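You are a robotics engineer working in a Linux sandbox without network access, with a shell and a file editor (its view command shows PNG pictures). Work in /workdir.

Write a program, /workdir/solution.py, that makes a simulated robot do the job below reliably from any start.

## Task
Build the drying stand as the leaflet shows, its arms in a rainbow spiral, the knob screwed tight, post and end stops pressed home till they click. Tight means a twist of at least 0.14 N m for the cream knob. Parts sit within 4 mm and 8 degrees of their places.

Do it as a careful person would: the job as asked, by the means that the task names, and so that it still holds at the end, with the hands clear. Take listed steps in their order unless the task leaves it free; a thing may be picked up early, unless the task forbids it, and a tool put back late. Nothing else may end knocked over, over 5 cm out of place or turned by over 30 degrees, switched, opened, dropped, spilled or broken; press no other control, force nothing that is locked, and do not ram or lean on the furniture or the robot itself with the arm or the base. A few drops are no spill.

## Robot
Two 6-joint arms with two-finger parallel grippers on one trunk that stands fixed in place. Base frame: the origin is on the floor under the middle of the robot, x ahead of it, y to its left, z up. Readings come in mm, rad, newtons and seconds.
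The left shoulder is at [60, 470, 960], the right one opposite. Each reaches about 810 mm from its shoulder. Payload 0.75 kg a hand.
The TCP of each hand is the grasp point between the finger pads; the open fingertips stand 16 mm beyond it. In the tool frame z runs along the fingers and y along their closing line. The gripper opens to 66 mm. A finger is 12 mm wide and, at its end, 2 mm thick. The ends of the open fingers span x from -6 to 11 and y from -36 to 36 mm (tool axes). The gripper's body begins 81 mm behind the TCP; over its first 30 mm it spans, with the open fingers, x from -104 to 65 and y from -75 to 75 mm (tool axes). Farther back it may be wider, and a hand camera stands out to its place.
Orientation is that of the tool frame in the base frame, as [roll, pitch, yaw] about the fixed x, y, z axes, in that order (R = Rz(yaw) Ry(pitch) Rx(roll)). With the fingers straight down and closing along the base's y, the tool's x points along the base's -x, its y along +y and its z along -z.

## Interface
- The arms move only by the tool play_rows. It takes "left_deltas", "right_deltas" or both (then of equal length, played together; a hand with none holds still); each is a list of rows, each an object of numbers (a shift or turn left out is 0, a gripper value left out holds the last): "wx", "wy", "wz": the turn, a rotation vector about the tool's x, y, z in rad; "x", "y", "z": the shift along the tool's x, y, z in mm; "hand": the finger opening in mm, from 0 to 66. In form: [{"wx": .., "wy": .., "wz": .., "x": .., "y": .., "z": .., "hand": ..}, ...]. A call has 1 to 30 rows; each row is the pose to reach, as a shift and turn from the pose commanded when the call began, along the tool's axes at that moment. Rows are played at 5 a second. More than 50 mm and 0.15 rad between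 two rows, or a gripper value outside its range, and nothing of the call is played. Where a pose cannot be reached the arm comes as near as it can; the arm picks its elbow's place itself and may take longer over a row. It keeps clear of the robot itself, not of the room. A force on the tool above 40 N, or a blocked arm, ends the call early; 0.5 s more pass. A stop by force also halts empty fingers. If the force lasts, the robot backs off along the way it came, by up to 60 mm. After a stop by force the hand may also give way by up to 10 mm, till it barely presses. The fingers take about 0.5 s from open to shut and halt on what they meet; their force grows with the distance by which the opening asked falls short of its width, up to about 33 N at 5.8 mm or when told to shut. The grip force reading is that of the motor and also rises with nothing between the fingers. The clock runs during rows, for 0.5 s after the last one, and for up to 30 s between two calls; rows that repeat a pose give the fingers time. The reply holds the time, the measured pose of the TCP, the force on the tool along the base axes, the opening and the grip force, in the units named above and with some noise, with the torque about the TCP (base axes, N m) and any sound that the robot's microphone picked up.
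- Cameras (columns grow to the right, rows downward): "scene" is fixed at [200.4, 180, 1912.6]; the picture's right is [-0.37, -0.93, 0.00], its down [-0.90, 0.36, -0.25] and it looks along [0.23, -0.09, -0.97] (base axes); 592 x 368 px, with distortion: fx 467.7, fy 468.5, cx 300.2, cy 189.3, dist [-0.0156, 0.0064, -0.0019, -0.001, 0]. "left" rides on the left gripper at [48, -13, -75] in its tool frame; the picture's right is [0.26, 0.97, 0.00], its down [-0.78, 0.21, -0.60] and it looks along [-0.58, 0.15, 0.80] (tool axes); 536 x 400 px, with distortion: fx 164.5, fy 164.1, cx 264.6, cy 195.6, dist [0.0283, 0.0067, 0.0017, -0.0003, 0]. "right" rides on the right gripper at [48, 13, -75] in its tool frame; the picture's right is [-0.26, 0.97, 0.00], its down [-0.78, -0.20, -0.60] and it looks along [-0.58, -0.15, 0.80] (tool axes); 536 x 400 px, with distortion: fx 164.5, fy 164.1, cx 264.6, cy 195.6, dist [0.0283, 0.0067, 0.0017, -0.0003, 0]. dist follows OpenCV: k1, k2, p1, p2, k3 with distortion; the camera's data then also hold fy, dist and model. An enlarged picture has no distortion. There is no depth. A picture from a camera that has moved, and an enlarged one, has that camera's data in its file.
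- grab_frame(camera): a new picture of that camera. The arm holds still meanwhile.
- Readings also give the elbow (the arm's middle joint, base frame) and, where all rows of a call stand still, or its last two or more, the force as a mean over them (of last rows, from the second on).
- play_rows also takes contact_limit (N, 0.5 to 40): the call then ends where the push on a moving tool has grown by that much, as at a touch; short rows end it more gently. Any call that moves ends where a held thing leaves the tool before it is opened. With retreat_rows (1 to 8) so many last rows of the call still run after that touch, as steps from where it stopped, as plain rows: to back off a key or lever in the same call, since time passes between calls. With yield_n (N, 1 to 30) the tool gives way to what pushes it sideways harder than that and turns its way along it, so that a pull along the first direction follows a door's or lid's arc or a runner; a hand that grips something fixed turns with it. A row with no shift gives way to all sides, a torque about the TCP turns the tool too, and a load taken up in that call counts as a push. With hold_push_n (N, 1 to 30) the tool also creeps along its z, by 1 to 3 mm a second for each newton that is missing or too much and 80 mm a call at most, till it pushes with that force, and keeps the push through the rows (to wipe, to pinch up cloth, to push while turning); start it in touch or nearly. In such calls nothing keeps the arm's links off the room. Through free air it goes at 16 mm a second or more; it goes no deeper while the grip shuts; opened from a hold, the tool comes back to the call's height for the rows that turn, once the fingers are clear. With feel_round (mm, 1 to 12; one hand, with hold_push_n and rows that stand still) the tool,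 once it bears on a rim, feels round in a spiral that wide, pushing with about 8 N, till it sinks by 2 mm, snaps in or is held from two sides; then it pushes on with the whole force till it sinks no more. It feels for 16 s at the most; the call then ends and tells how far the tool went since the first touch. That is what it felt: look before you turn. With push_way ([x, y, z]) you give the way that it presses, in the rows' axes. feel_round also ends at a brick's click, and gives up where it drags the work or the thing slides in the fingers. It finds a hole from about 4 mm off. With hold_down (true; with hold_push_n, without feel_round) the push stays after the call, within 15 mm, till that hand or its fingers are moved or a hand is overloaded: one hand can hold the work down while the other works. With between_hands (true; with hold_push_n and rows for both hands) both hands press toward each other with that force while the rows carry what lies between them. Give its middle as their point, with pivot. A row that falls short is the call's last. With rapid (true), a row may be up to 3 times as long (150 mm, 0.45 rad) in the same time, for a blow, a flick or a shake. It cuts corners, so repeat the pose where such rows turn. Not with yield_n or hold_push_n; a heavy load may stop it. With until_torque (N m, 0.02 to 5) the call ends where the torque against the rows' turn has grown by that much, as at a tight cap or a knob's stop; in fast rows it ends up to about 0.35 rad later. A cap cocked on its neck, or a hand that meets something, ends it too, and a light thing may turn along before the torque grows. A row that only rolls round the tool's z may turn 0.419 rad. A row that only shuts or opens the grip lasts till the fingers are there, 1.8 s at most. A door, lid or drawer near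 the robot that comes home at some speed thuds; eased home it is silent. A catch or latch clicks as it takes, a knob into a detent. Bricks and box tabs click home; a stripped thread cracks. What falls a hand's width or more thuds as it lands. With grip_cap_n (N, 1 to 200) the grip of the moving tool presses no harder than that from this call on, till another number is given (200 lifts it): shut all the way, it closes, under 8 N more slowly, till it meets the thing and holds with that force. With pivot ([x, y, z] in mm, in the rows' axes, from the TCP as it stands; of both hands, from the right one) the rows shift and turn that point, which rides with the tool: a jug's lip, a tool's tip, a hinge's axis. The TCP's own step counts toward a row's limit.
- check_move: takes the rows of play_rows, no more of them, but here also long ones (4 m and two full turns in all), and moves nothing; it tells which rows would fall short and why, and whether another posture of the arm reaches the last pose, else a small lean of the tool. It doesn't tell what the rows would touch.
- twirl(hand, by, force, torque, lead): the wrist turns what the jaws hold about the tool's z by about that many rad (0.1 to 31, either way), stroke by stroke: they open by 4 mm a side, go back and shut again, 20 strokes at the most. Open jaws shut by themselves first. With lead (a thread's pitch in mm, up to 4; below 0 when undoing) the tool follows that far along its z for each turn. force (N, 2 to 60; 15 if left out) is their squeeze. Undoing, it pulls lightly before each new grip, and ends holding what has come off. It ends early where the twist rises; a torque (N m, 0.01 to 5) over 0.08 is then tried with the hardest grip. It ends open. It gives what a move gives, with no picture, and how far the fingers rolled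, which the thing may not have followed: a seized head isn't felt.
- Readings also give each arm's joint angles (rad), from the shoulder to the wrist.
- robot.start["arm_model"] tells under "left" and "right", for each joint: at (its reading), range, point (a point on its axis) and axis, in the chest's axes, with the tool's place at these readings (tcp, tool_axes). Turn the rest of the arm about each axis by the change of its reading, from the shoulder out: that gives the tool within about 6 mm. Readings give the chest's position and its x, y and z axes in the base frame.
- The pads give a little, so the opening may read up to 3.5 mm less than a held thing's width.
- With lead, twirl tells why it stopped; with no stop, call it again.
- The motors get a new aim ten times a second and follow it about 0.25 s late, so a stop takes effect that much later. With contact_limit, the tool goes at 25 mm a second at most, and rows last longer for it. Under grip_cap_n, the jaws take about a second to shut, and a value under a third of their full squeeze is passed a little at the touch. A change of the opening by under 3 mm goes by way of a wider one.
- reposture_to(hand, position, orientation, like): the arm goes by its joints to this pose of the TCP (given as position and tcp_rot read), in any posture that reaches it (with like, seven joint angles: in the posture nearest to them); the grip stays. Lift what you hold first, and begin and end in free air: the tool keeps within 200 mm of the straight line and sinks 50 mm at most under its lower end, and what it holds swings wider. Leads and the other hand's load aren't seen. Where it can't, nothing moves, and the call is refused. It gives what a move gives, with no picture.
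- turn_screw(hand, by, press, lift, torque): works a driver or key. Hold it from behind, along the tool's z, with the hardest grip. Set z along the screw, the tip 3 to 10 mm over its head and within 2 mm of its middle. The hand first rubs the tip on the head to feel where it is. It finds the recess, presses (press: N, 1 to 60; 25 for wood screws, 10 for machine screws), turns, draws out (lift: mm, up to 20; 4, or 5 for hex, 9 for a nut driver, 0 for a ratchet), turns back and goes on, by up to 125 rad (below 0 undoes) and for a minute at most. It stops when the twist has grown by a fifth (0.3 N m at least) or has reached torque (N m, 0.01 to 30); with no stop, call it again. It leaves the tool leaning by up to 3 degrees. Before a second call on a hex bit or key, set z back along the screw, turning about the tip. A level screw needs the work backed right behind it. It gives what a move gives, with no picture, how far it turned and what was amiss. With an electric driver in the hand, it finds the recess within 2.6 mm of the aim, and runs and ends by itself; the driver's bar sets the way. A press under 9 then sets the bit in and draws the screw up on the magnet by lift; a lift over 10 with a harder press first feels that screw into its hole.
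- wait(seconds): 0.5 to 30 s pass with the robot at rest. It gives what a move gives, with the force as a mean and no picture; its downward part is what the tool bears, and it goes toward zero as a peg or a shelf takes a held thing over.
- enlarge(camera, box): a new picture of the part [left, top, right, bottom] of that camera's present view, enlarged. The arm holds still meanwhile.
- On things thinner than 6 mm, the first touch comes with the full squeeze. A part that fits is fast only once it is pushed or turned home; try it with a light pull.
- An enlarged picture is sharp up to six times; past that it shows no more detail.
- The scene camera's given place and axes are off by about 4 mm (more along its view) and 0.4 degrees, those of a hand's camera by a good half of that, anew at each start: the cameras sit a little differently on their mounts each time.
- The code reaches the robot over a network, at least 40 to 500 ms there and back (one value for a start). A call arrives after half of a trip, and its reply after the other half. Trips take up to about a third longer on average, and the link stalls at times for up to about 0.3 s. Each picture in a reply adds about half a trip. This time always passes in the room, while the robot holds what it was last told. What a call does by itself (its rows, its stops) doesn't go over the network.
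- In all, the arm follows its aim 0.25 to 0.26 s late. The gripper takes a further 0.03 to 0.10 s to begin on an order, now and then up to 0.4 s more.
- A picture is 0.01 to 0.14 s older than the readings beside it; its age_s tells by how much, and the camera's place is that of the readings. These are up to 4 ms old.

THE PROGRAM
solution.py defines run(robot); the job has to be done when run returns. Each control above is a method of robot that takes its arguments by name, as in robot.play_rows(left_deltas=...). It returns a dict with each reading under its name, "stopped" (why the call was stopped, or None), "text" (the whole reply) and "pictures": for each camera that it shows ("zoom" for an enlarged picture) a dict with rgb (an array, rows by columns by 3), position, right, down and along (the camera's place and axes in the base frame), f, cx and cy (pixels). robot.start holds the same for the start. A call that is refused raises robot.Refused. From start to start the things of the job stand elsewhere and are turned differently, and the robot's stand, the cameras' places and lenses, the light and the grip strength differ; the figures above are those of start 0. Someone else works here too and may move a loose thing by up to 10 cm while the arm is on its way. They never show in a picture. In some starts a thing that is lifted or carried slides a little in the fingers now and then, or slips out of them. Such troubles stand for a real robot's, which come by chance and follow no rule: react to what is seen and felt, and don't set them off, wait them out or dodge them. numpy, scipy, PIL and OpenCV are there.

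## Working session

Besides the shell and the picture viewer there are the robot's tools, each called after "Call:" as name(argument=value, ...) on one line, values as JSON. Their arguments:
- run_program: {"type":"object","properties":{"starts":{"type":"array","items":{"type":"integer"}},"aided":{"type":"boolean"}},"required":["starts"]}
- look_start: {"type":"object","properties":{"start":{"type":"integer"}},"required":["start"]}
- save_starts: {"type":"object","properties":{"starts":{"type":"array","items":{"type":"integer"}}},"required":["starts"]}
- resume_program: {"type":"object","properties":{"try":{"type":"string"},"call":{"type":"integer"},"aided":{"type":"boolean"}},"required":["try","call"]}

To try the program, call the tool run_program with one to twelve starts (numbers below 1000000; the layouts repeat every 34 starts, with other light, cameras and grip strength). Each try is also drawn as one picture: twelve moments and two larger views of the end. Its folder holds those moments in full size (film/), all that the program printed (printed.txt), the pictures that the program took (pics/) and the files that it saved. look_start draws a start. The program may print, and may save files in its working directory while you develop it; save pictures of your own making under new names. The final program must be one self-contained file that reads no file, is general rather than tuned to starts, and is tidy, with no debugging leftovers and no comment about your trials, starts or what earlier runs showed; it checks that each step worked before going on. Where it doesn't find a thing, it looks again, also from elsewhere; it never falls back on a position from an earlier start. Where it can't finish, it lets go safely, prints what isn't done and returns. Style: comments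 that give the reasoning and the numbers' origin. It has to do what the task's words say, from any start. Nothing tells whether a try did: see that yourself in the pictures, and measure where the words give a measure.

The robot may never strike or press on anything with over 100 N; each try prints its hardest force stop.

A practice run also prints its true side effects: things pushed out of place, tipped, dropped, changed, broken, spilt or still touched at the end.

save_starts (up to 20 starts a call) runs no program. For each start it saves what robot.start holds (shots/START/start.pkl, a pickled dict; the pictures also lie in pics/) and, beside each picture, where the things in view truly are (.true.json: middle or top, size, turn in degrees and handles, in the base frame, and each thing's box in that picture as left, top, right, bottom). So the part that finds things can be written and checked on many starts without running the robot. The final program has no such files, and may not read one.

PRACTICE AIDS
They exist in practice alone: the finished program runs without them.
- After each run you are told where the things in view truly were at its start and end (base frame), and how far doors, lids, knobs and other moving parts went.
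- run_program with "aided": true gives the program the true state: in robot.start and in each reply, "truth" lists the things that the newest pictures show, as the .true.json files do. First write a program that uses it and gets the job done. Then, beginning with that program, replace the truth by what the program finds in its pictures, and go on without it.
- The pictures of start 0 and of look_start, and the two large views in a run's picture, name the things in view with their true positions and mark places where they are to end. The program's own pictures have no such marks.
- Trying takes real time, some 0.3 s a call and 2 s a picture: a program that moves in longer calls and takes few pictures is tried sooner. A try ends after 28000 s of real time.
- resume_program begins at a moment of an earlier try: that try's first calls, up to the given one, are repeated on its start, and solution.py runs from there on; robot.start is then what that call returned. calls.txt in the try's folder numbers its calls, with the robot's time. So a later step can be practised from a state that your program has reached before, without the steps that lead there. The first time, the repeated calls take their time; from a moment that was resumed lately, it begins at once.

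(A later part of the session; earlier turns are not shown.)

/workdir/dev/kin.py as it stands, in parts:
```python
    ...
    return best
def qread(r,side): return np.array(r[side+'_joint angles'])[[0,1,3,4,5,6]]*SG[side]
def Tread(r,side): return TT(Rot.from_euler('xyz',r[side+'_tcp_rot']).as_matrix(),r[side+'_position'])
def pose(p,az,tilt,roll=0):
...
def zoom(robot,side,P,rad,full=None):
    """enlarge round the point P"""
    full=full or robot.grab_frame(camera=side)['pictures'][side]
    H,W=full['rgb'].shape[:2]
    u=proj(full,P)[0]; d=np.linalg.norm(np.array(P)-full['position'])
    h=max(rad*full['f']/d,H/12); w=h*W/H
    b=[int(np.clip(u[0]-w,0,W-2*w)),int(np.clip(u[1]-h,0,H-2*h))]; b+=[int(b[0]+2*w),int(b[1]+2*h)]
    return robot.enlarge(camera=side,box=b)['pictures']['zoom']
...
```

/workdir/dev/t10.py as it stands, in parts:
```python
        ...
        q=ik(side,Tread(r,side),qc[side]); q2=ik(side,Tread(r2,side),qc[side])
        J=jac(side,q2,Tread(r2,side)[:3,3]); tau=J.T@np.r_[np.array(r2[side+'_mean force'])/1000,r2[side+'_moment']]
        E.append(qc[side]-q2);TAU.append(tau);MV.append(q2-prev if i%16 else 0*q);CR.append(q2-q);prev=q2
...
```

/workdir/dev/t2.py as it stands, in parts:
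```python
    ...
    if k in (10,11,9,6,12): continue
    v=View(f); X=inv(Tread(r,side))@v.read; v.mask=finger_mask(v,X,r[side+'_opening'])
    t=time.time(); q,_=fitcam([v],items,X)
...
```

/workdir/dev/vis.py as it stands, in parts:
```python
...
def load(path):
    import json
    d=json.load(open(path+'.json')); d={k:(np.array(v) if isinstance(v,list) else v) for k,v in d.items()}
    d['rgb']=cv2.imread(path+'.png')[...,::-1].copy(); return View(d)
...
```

View /tmp/a.png

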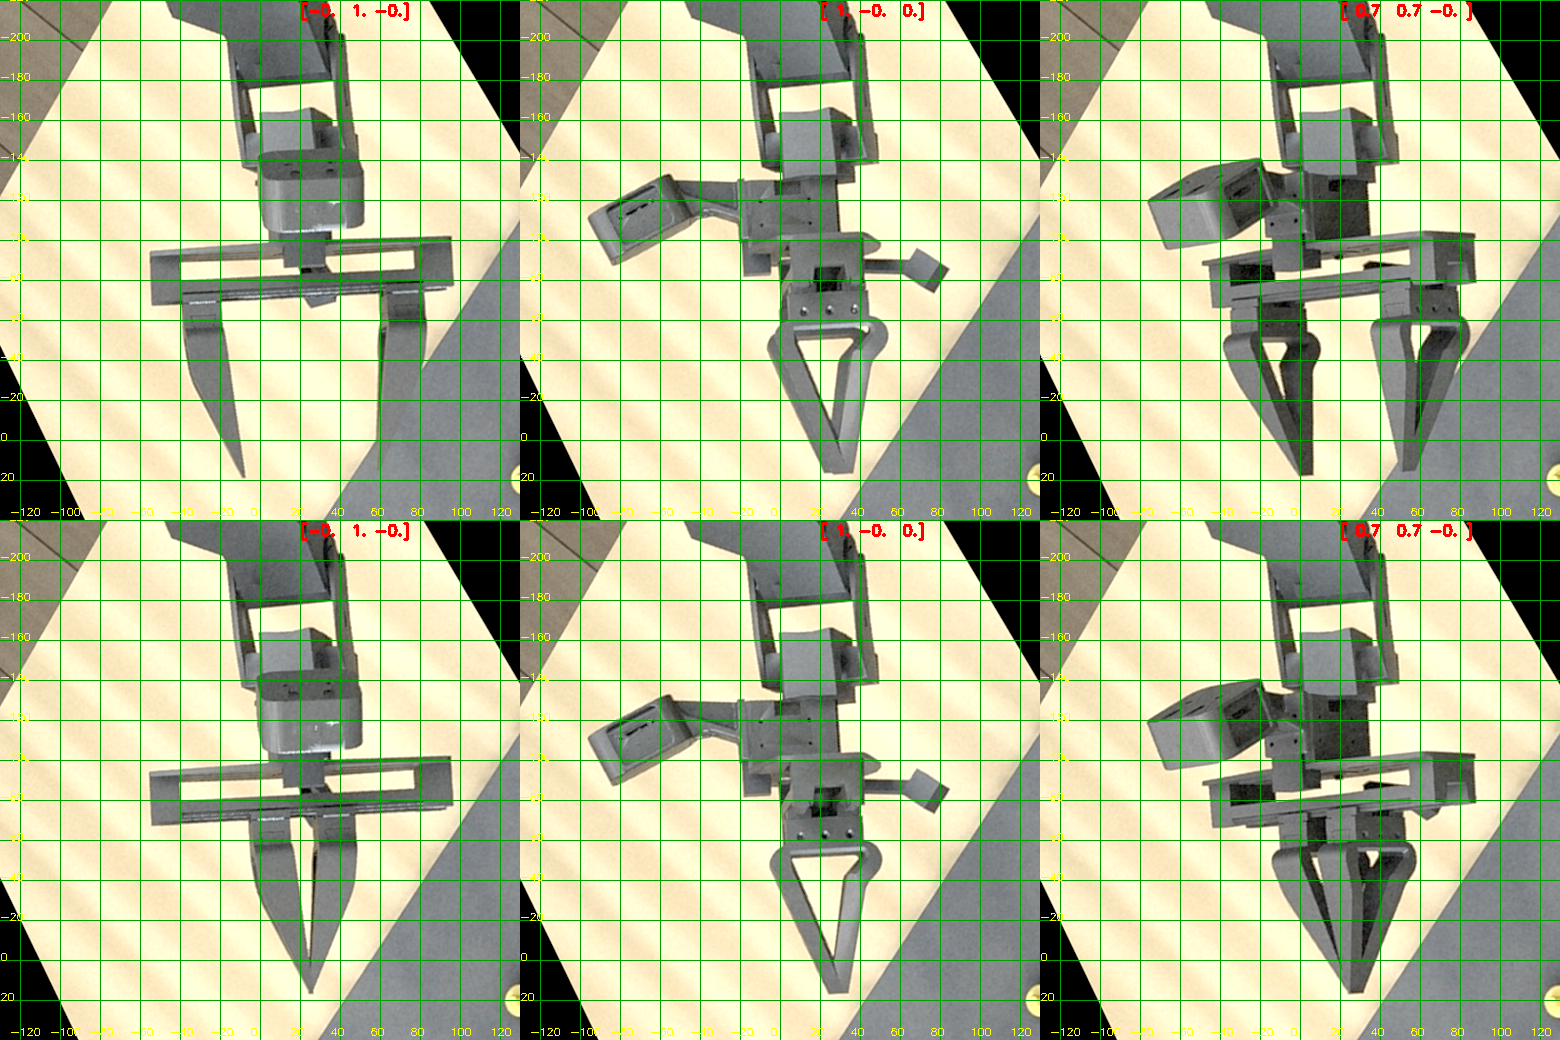

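View /tmp/b.png

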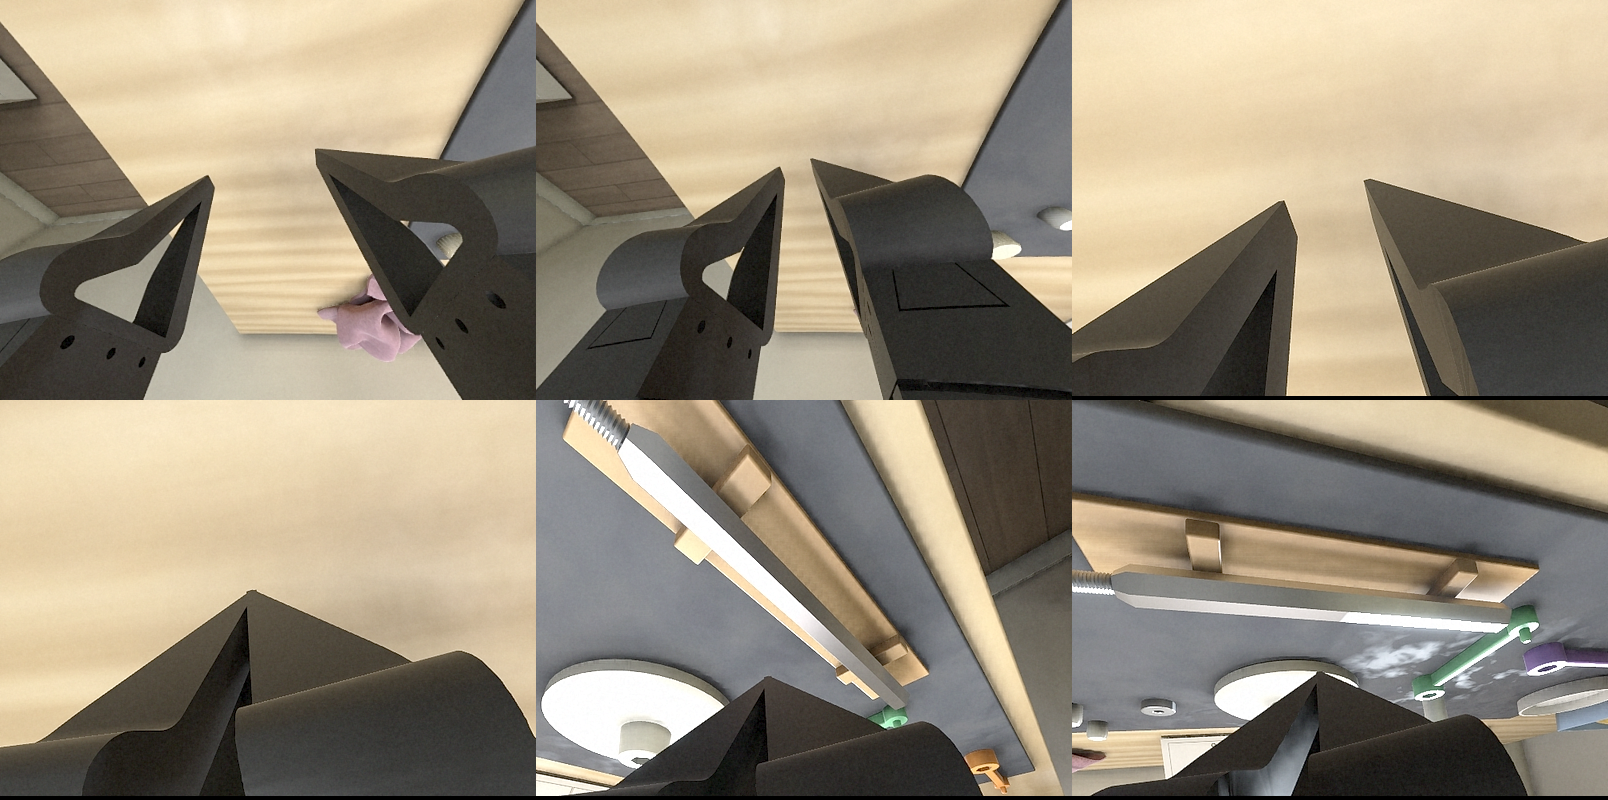

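```bash
cd /workdir/dev
python3 - <<'E'
from kin import *
import pickle
np.set_printoptions(precision=2,suppress=True,linewidth=200)
for s in range(20):
    r=pickle.load(open(f'../shots/{s}/start.pkl','rb'))
    print(s,np.round(r['left_position']),qread(r,'left'),np.round(r['right_position']),qread(r,'right'),r['arm_model']['right']['point'][1],r['chest position'][2])
E
cat t9.py | head -50
```

```text
0 [324. 142. 996.] [-0.89  0.24  1.48 -0.    1.45 -0.89] [ 344. -693.  987.] [-0.66  0.05  1.75 -0.    1.36 -0.66] [60.0, -470.0, 0.0] 959.8
1 [ 308.  173. 1064.] [-0.87  0.11  1.42 -0.    1.63 -0.87] [ 338. -100.  980.] [0.93 0.39 1.3  0.   1.48 0.92] [60.0, -470.0, 0.0] 960.0
2 [ 301.  186. 1077.] [-0.87  0.06  1.44 -0.    1.66 -0.86] [343. -82. 977.] [0.94 0.46 1.2  0.   1.51 0.94] [60.0, -470.0, 0.0] 960.1
3 [ 326.  137. 1047.] [-0.9   0.25  1.29 -0.    1.63 -0.89] [ 324. -142. 1033.] [0.9  0.23 1.37 0.   1.57 0.89] [60.0, -470.0, 0.0] 960.0
4 [ 373.  259. 1054.] [-0.59  0.07  1.5   0.    1.59 -0.59] [346. -60. 981.] [0.96 0.54 1.05 0.   1.57 0.95] [60.0, -470.0, 0.0] 960.0
5 [ 337.  108. 1003.] [-0.92  0.36  1.27 -0.    1.53 -0.92] [ 427. -234.  976.] [0.57 0.3  1.45 0.   1.42 0.56] [60.0, -470.0, 0.0] 959.8
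6 [468. 348. 984.] [-0.29  0.26  1.48 -0.    1.42 -0.29] [ 349.  -43. 1018.] [0.98 0.63 0.77 0.   1.76 0.97] [60.0, -470.0, 0.0] 960.0
7 [ 319.  272. 1067.] [-0.65 -0.1   1.66 -0.    1.6  -0.65] [ 286.  -30. 1050.] [1.1  0.54 0.81 0.   1.81 1.09] [60.0, -470.0, 0.0] 960.0
8 [ 357.  218. 1041.] [-0.7   0.12  1.49 -0.    1.55 -0.7 ] [347. -57. 981.] [0.96 0.55 1.04 0.   1.58 0.95] [60.0, -470.0, 0.0] 960.0
9 [ 360.  212. 1056.] [-0.71  0.14  1.41 -0.    1.62 -0.71] [ 339.  -96. 1004.] [0.93 0.4  1.21 0.   1.56 0.92] [60.0, -470.0, 0.0] 959.9
10 [438. 276. 986.] [-0.47  0.26  1.48 -0.    1.43 -0.47] [ 284.  -46. 1056.] [1.08 0.47 0.91 0.   1.78 1.08] [60.0, -470.0, 0.0] 960.1
11 [ 274.   93. 1071.] [-1.05  0.28  1.16 -0.    1.72 -1.05] [ 374. -185. 1000.] [0.74 0.24 1.45 0.   1.47 0.73] [60.0, -470.0, 0.0] 960.1
12 [405. 212. 978.] [-0.64  0.28  1.47 -0.    1.41 -0.64] [ 330. -126.  993.] [0.91 0.29 1.41 0.   1.47 0.9 ] [60.0, -470.0, 0.0] 959.8
13 [386. 159. 950.] [-0.76  0.37  1.44  0.    1.36 -0.76] [ 359. -213. 1000.] [0.71 0.15 1.59 0.   1.43 0.7 ] [60.0, -470.0, 0.0] 960.1
14 [ 285.   45. 1049.] [-1.08  0.47  0.93 -0.    1.76 -1.08] [ 397. -326. 1020.] [0.41 0.04 1.65 0.   1.47 0.4 ] [60.0, -470.0, 0.0] 960.2
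15 [ 337.  106. 1024.] [-0.92  0.36  1.2  -0.    1.61 -0.92] [ 305. -179. 1079.] [0.87 0.09 1.4  0.   1.67 0.87] [60.0, -470.0, 0.0] 960.2
16 [331. 123. 994.] [-0.91  0.3   1.38 -0.    1.48 -0.9 ] [ 328. -130. 1052.] [0.9  0.27 1.24 0.   1.65 0.9 ] [60.0, -470.0, 0.0] 960.0
17 [ 336.  109. 1040.] [-0.92  0.35  1.15 -0.    1.66 -0.91] [ 314. -162. 1037.] [0.88 0.15 1.46 0.   1.55 0.88] [60.0, -470.0, 0.0] 960.3
18 [ 350.  230. 1078.] [-0.69  0.07  1.42 -0.    1.67 -0.69] [ 364. -668. 1036.] [-0.58  0.03  1.61 -0.    1.52 -0.58] [60.0, -470.0, 0.0] 959.8
19 [ 335.  114. 1036.] [-0.91  0.33  1.2  -0.    1.63 -0.91] [ 369. -196. 1020.] [0.73 0.2  1.45 0.   1.52 0.72] [60.0, -470.0, 0.0] 959.9
from vis import *
import pickle,sys
from scipy.optimize import least_squares
np.set_printoptions(precision=2,suppress=True,linewidth=170)
out=pickle.load(open(sys.argv[1],'rb'))
def frames(side,q):
    R1=Rz(q[0]); R2=R1@Ry(q[1]); e=SH[side]+R2@[60,0,300]; R3=R2@Ry(q[2]-np.pi/2); w=e+R3@[300,0,0]; R4=R3@Rx(q[3]); R5=R4@Ry(q[4]); R6=R5@Rx(q[5])
    return [SH[side],SH[side],e,w,w,w],[R1[:,2],R2[:,1],R3[:,1],R4[:,0],R5[:,1],R6[:,0]],e,w,R6
def grav(side,q):
    P,A,e,w,R6=frames(side,q)
    ms=[(.8,SH[side]+.7*(e-SH[side]),1),(.9,e+.55*(w-e),2),(.9,w+R6@[70,0,12],5)]
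    return np.array([sum(np.cross(c-P[j],[0,0,-9.81*m])@A[j] for m,c,k in ms if k>=j) for j in range(6)])/1000
for side in ('right','left'):
    O=[o for o in out if o['side']==side and o['tag']=='cal']
    X=np.mean([inv(Tread(o['r'],side))@o['read'] for o in O],0); X[:3,:3]=Rot.from_matrix(X[:3,:3]).as_matrix()
    for o in O: o['qq']=ik(side,o['read']@inv(X),qread(o['r'],side)); o['g']=grav(side,o['qq']); o['L']=np.linalg.cholesky(np.linalg.inv(o['cov']+np.diag([.15]*3+[.0007]*3)**2)).T
    for name,use in [('off+mount',[]),('+flex',['f']),('+flex+base',['f','b']),('+flex+len',['f','l']),('+flex+gain',['f','g']),('all',['f','b','l','g'])]:
        def res(x,raw=False):
            R=[]
            for o in O:
                q=o['qq']+x[:6]*.02+('f' in use)*x[12:18]*.005*o['g']+('g' in use)*x[27:33]*.01*(o['qq']-[0,.4,1.5,0,1.2,0])
                T=fk(side,q)
                if 'l' in use:
                    P,A,e,w,R6=frames(side,q); T[:3,3]+=x[24]*(e-SH[side])/150+x[25]*(w-e)/150
                if 'b' in use: T=TT(None,SH[side])@se3(x[18:24]*[2,2,2,.005,.005,.005])@TT(None,-SH[side])@T
                e=log6(inv(o['C']@inv(X))@T@se3(x[6:12]*[2,2,2,.004,.004,.004])); R.append(e if raw else o['L']@e)
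            return np.array(R) if raw else np.r_[np.concatenate(R),x]
        s=least_squares(res,np.zeros(33)); r=res(s.x,True)
        print(side,name.ljust(11),'chi',round(2*s.cost/len(O)/6,2),'rms',r.std(0)[:3],np.degrees(r.std(0)[3:]),'off',np.degrees(s.x[:6]*.02),'mount',s.x[6:12],'flex',s.x[12:18])
        if name=='all': print(s.x[18:])
```

```bash
mkdir -p /workdir/src; cd /workdir/src; df -h /workdir | tail -1; cat > a_geometry.py <<'E'
import itertools

import cv2
import numpy as np
from scipy.spatial.transform import Rotation

DEG = np.pi / 180
UP = np.array([0.0, 0.0, 1.0])


class Trouble(Exception):
    """A step did not work out; the caller looks again and tries anew."""


# ------------------------------------------------------------------ poses
# A pose is a 4 x 4 matrix (mm). These helpers also take stacks of poses.

def turn(axis, angle):
    """The pose that turns about x (0), y (1) or z (2)."""
    angle = np.asarray(angle, float)
    pose = np.tile(np.eye(4), angle.shape + (1, 1))
    i, j = (axis + 1) % 3, (axis + 2) % 3
    pose[..., i, i] = pose[..., j, j] = np.cos(angle)
    pose[..., j, i] = np.sin(angle)
    pose[..., i, j] = -np.sin(angle)
    return pose


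def shift(x=0.0, y=0.0, z=0.0):
    pose = np.tile(np.eye(4), np.broadcast(x, y, z).shape + (1, 1))
    pose[..., 0, 3], pose[..., 1, 3], pose[..., 2, 3] = x, y, z
    return pose


def inv(pose):
    back = np.swapaxes(pose, -1, -2).copy()
    back[..., 3, :3] = 0
    back[..., :3, 3] = -(back[..., :3, :3] @ pose[..., :3, 3:])[..., 0]
    return back


def carry(pose, points):
    """Points given in the pose's own frame, in the outer frame."""
    return np.atleast_2d(points) @ np.swapaxes(pose[..., :3, :3], -1, -2) + pose[..., None, :3, 3]


def twist(six):
    """The pose for a shift and a rotation vector."""
    pose = shift(*six[:3])
    pose[:3, :3] = cv2.Rodrigues(np.array(six[3:], float))[0]
    return pose


def untwist(pose):
    return np.r_[pose[:3, 3], Rotation.from_matrix(pose[:3, :3]).as_rotvec()]


def heading(pose):
    return np.arctan2(pose[1, 0], pose[0, 0])


def lean(pose):
    return np.arccos(np.clip(pose[2, 2], -1, 1))


def wrap(angle, period=2 * np.pi):
    return (angle + period / 2) % period - period / 2


def pointing(bearing, tilt, roll=0.0):
    """Fingers down, then swung by tilt towards the bearing. With no roll, the camera is behind them."""
    return turn(2, bearing) @ turn(1, np.pi - np.asarray(tilt)) @ turn(2, roll)
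E
cat > b_arm.py <<'E'
from a_geometry import *

# -------------------------------------------------------------------- arms
# Link lengths and joint ranges are those of robot.start["arm_model"]. The left arm counts
# three of its joints the other way round; here both are counted like the right one.
SHOULDER = {"left": np.array([60.0, 470.0, 960.0]), "right": np.array([60.0, -470.0, 960.0])}
SENSE = {"left": np.array([-1, 1, 1, -1, 1, -1]), "right": np.ones(6)}
UPPER_ARM, FOREARM, HAND_LENGTH = np.array([60.0, 300.0]), 300.0, 199.8
# Kept some degrees inside the ranges. The wrist stays bent: straight, it has no sideways motion.
LOWEST = np.array([-100, -70, 22, -165, 16, -165]) * DEG
HIGHEST = np.array([100, 66, 165, 165, 120, 165]) * DEG
# A joint rests behind its aim by its friction, and below it by its sag for each 300 mm of
# lever that the hand's weight has on it (rad; the aim less the reading, moving either way).
FRICTION = np.array([4.0, 8.5, 5.5, 1.0, 0.0, 3.0]) / 1000
SAG = np.array([0.0, 11.5, 9.0, 0.0, 0.0, 0.0]) / 1000
# Spread of what the readings miss: joint zeros, the base's place and tilt, the camera's
# mount, and the links' bending under the hand's weight.
ERROR_SPREAD = np.r_[[0.03] * 6, [2.0] * 3, [0.012] * 2, [2.5] * 3, [0.004] * 3, [0.006] * 4]


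def links(q):
    """The frames of the six joints and of the TCP, seen from the shoulder."""
    q = np.moveaxis(q, -1, 0)
    frames = [turn(2, q[0])]
    for step in (turn(1, q[1]), shift(UPPER_ARM[0], 0, UPPER_ARM[1]) @ turn(1, q[2] - np.pi / 2),
                 shift(FOREARM) @ turn(0, q[3]), turn(1, q[4]), turn(0, q[5]),
                 shift(HAND_LENGTH) @ turn(1, np.pi / 2)):
        frames.append(frames[-1] @ step)
    return frames


def jacobian(q, point):
    """How a point of the tool moves (rows 0 to 2) and the tool turns (3 to 5) with each joint."""
    frames = links(q)
    place = carry(frames[6], point)[..., 0, :]
    axes = np.stack([f[..., :3, i] for f, i in zip(frames, (2, 1, 1, 0, 1, 0))], -1)
    arms = np.stack([place - f[..., :3, 3] for f in frames[:6]], -1)
    return np.concatenate([np.cross(axes, arms, axis=-2), axes], -2)


def levers(q):
    """The lever of the hand's weight on each joint, in units of 300 mm."""
    return jacobian(q, [-12.0, 0.0, -130.0])[..., 2, :] / 300


def joints_for(pose, branch=1):
    """Joint angles for poses seen from the shoulder; NaN where they are out of reach."""
    wrist = pose[..., :3, 3] - HAND_LENGTH * pose[..., :3, 2]
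    far, upper = np.linalg.norm(wrist, axis=-1), np.linalg.norm(UPPER_ARM)
    crank = np.arctan2(*UPPER_ARM)
    with np.errstate(invalid="ignore"):
        at_shoulder = np.arccos((upper ** 2 + far ** 2 - FOREARM ** 2) / (2 * upper * far))
        at_elbow = np.arccos((upper ** 2 + FOREARM ** 2 - far ** 2) / (2 * upper * FOREARM))
    q0 = np.arctan2(wrist[..., 1], wrist[..., 0])
    q1 = np.arctan2(np.hypot(wrist[..., 0], wrist[..., 1]), wrist[..., 2]) - at_shoulder - crank
    q2 = np.pi - at_elbow + crank
    m = inv(turn(2, q0) @ turn(1, q1 + q2 - np.pi / 2)) @ pose @ turn(1, -np.pi / 2)
    return np.stack([q0, q1, q2, np.arctan2(branch * m[..., 1, 0], -branch * m[..., 2, 0]),
                     branch * np.arccos(np.clip(m[..., 0, 0], -1, 1)),
                     np.arctan2(branch * m[..., 0, 1], branch * m[..., 0, 2])], -1)


def between(a, b, pace=1.0):
    """Joint angles from a to b, in rows within the 50 mm and 0.15 rad that a row may have."""
    fine = a + np.linspace(0, 1, 21)[:, None] * (b - a)
    poses = links(fine)[6]
    steps = np.array([untwist(p) for p in inv(poses[:-1]) @ poses[1:]])
    rows = 20 * max(np.linalg.norm(steps[:, :3], axis=1).max() / 42,
                    np.linalg.norm(steps[:, 3:], axis=1).max() / 0.13)
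    count = max(int(np.ceil(rows / pace)), 1)
    return a + np.arange(1, count + 1)[:, None] / count * (b - a)


class Arm:
    """One arm: its readings, what they miss (errors), and moves that allow for its soft joints."""

    def __init__(self, robot, side):
        self.robot, self.side = robot, side
        self.errors = np.zeros(len(ERROR_SPREAD))
        self.bias = np.zeros(6)
        self.read(robot.start)
        self.aim, self.aim_known = self.q.copy(), False
        self.mount = inv(self.as_read) @ camera_pose(robot.start["pictures"][side])

    def read(self, reply):
        side = self.side
        self.as_read = shift(*reply[side + "_position"])
        self.as_read[:3, :3] = Rotation.from_euler("xyz", reply[side + "_tcp_rot"]).as_matrix()
        # The pose is given more finely than the joint angles are.
        rough = np.delete(reply[side + "_joint angles"], 2) * SENSE[side]
        fine = joints_for(shift(*-SHOULDER[side]) @ self.as_read, 1 if rough[4] > 0 else -1)
        self.q = fine if np.all(np.abs(fine - rough) < 0.02) else rough
        self.opening = reply[side + "_opening"]
        self.force = np.array(reply.get(side + "_mean force", reply[side + "_force"]))
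        self.moment = np.array(reply[side + "_moment"])
        self.said = reply.get("text", "")

    def base(self, errors):
        return shift(*SHOULDER[self.side]) @ twist(np.r_[errors[6:11], 0])

    def tool(self, q=None, errors=None):
        """Where the tool truly is at these readings."""
        q = self.q if q is None else q
        errors = self.errors if errors is None else errors
        return self.base(errors) @ links(q + errors[:6] + np.r_[0, errors[17:], 0] * levers(q))[6]

    def lens(self, errors=None):
        """The camera in the tool's frame."""
        return twist((self.errors if errors is None else errors)[11:17]) @ self.mount

    def solve(self, pose):
        """The readings at which the tool truly has this pose; NaN where it can't."""
        q = joints_for(inv(self.base(self.errors)) @ pose) - self.errors[:6]
        q = q - np.r_[0, self.errors[17:], 0] * levers(q)
        return np.where(((q >= LOWEST) & (q <= HIGHEST)).all(-1, keepdims=True), q, np.nan)

    def rest(self, q):
        """The aim about which the joints rest at q."""
        return q + SAG * levers(q) + self.bias

    def rows(self, aims, opening=None):
        steps = inv(links(self.aim)[6]) @ links(np.atleast_2d(aims))[6]
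        rows = [dict(zip(("x", "y", "z", "wx", "wy", "wz"), map(float, untwist(s)))) for s in steps]
        if opening is not None:
            rows[0]["hand"] = float(opening)
        return rows

    def play(self, aims, opening=None, **options):
        """Give the motors these aims, one a row. Returns why the rows were stopped, or None."""
        aims = np.atleast_2d(aims)
        for first in range(0, len(aims), 30):
            part = aims[first:first + 30]
            reply = self.robot.play_rows(**{self.side + "_deltas": self.rows(part, opening)}, **options)
            if self.played(reply, part[-1]):
                return reply["stopped"] or "the arm fell short"
        return None

    def played(self, reply, aim):
        """Take in a reply. After a stop the robot has dropped the aim for one near the arm."""
        self.read(reply)
        cut = bool(reply["stopped"]) or np.abs(self.q - aim)[:3].max() > 0.2
        self.aim = self.rest(self.q) if cut else aim.copy()
        self.aim_known &= not cut
        return cut

    def reposture(self, q):
        """A move to a pose given outright, after which the aim is known again."""
        pose = shift(*SHOULDER[self.side]) @ links(q)[6]
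        reply = self.robot.reposture_to(
            hand=self.side, position=pose[:3, 3].tolist(),
            orientation=Rotation.from_matrix(pose[:3, :3]).as_euler("xyz").tolist(),
            like=np.insert(q * SENSE[self.side], 2, 0).tolist())
        self.bias[:], self.aim_known = 0, True
        self.played(reply, q)


def camera_pose(picture):
    pose = shift(*picture["position"])
    u, _, v = np.linalg.svd(np.c_[picture["right"], picture["down"], picture["along"]])
    pose[:3, :3] = u @ v
    return pose
E
cat > ../solution.py <<'E'
import sys,pickle
sys.path.insert(0,'/workdir/src')
from b_arm import *
LOOKOUTS=[(380,-560,940,0,15,0),(520,-520,900,70,15,-40),(560,-300,910,20,20,-120),(420,-300,880,-40,20,-30),(400,-200,1030,30,10,0),(300,-240,950,70,15,70),(460,-130,900,-10,25,70),(520,-80,880,50,35,0),(320,-40,900,100,15,20)]
def post(side,k):
    x,y,z,b,t,r=LOOKOUTS[k if side=='right' else -1-k]; s=1 if side=='right' else -1
    return shift(x,y*s,z)@pointing(b*s*DEG,t*DEG,r*s*DEG)
def run(robot):
    arms=[Arm(robot,s) for s in ('right','left')]; log=[]
    for a in arms: a.reposture(a.solve(post(a.side,0)))
    for k in range(len(LOOKOUTS)):
        if k:
            goal=[a.rest(a.solve(post(a.side,k))) for a in arms]
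            n=max(len(between(a.aim,g)) for a,g in zip(arms,goal))
            r=robot.play_rows(**{a.side+'_deltas':a.rows(np.linspace(a.aim,g,n+1)[1:]) for a,g in zip(arms,goal)})
            for a,g in zip(arms,goal): a.played(r,g)
        r=robot.wait(seconds=.5)
        for a in arms:
            a.read(r); print(k,a.side,np.round((a.rest(a.q)-a.aim)*1000),r['stopped'])
            ps=[robot.grab_frame(camera=a.side)['pictures'][a.side]]+[robot.enlarge(camera=a.side,box=b)['pictures']['zoom'] for b in ([28,0,284,191],[252,0,508,191])]
            for p in ps: p['rgb']=cv2.imencode('.png',p['rgb'])[1]
            log.append((a.side,a.q,a.opening,ps))
    pickle.dump((robot.start,log),open('survey.pkl','wb'))
E
cd ..; python3 - <<'E'
import pickle
from solution import *
np.set_printoptions(precision=0,suppress=True)
class R: start=pickle.load(open('shots/0/start.pkl','rb'))
a=Arm(R,'right'); prev=None
for k in range(9):
    q=a.solve(post('right',k)); print(q/DEG,joints_for(inv(a.base(a.errors))@post('right',k))/DEG, None if prev is None or np.isnan(q+prev).any() else (len(between(prev,q)),a.tool(between(prev,q))[:,2,3].min())); prev=q
E
```

```text
/dev/vda        252G  1.7G   80G   3% /
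[-19.  -9. 125.   6.  50. -22.] [-19.  -9. 125.   6.  50. -22.] None
[ -13.   24.   89.   16.   66. -129.] [ -13.   24.   89.   16.   66. -129.] (15, np.float64(900.0000000000001))
[  19.   25.   87.    1.   49. -122.] [  19.   25.   87.    1.   49. -122.] (7, np.float64(899.2635185595726))
[ 35.  13. 111. -25.  53.  59.] [ 35.  13. 111. -25.  53.  59.] (21, np.float64(880.0))
[39.  8. 86. -2. 76.  9.] [39.  8. 86. -2. 76.  9.] (8, np.float64(896.5892400257644))
[ 39.  -9. 123.  10.  53.  34.] [ 39.  -9. 123.  10.  53.  34.] (5, np.float64(950.0))
[ 48.  29.  83. -25.  57. 140.] [ 48.  29.  83. -25.  57. 140.] (12, np.float64(900.0000000000001))
[ 38.  35.  81.  13.  31. -21.] [ 38.  35.  81.  13.  31. -21.] (19, np.float64(876.9926681701821))
[ 55.  26.  85.  12.  58. -31.] [ 55.  26.  85.  12.  58. -31.] (6, np.float64(881.5714569642723))
```

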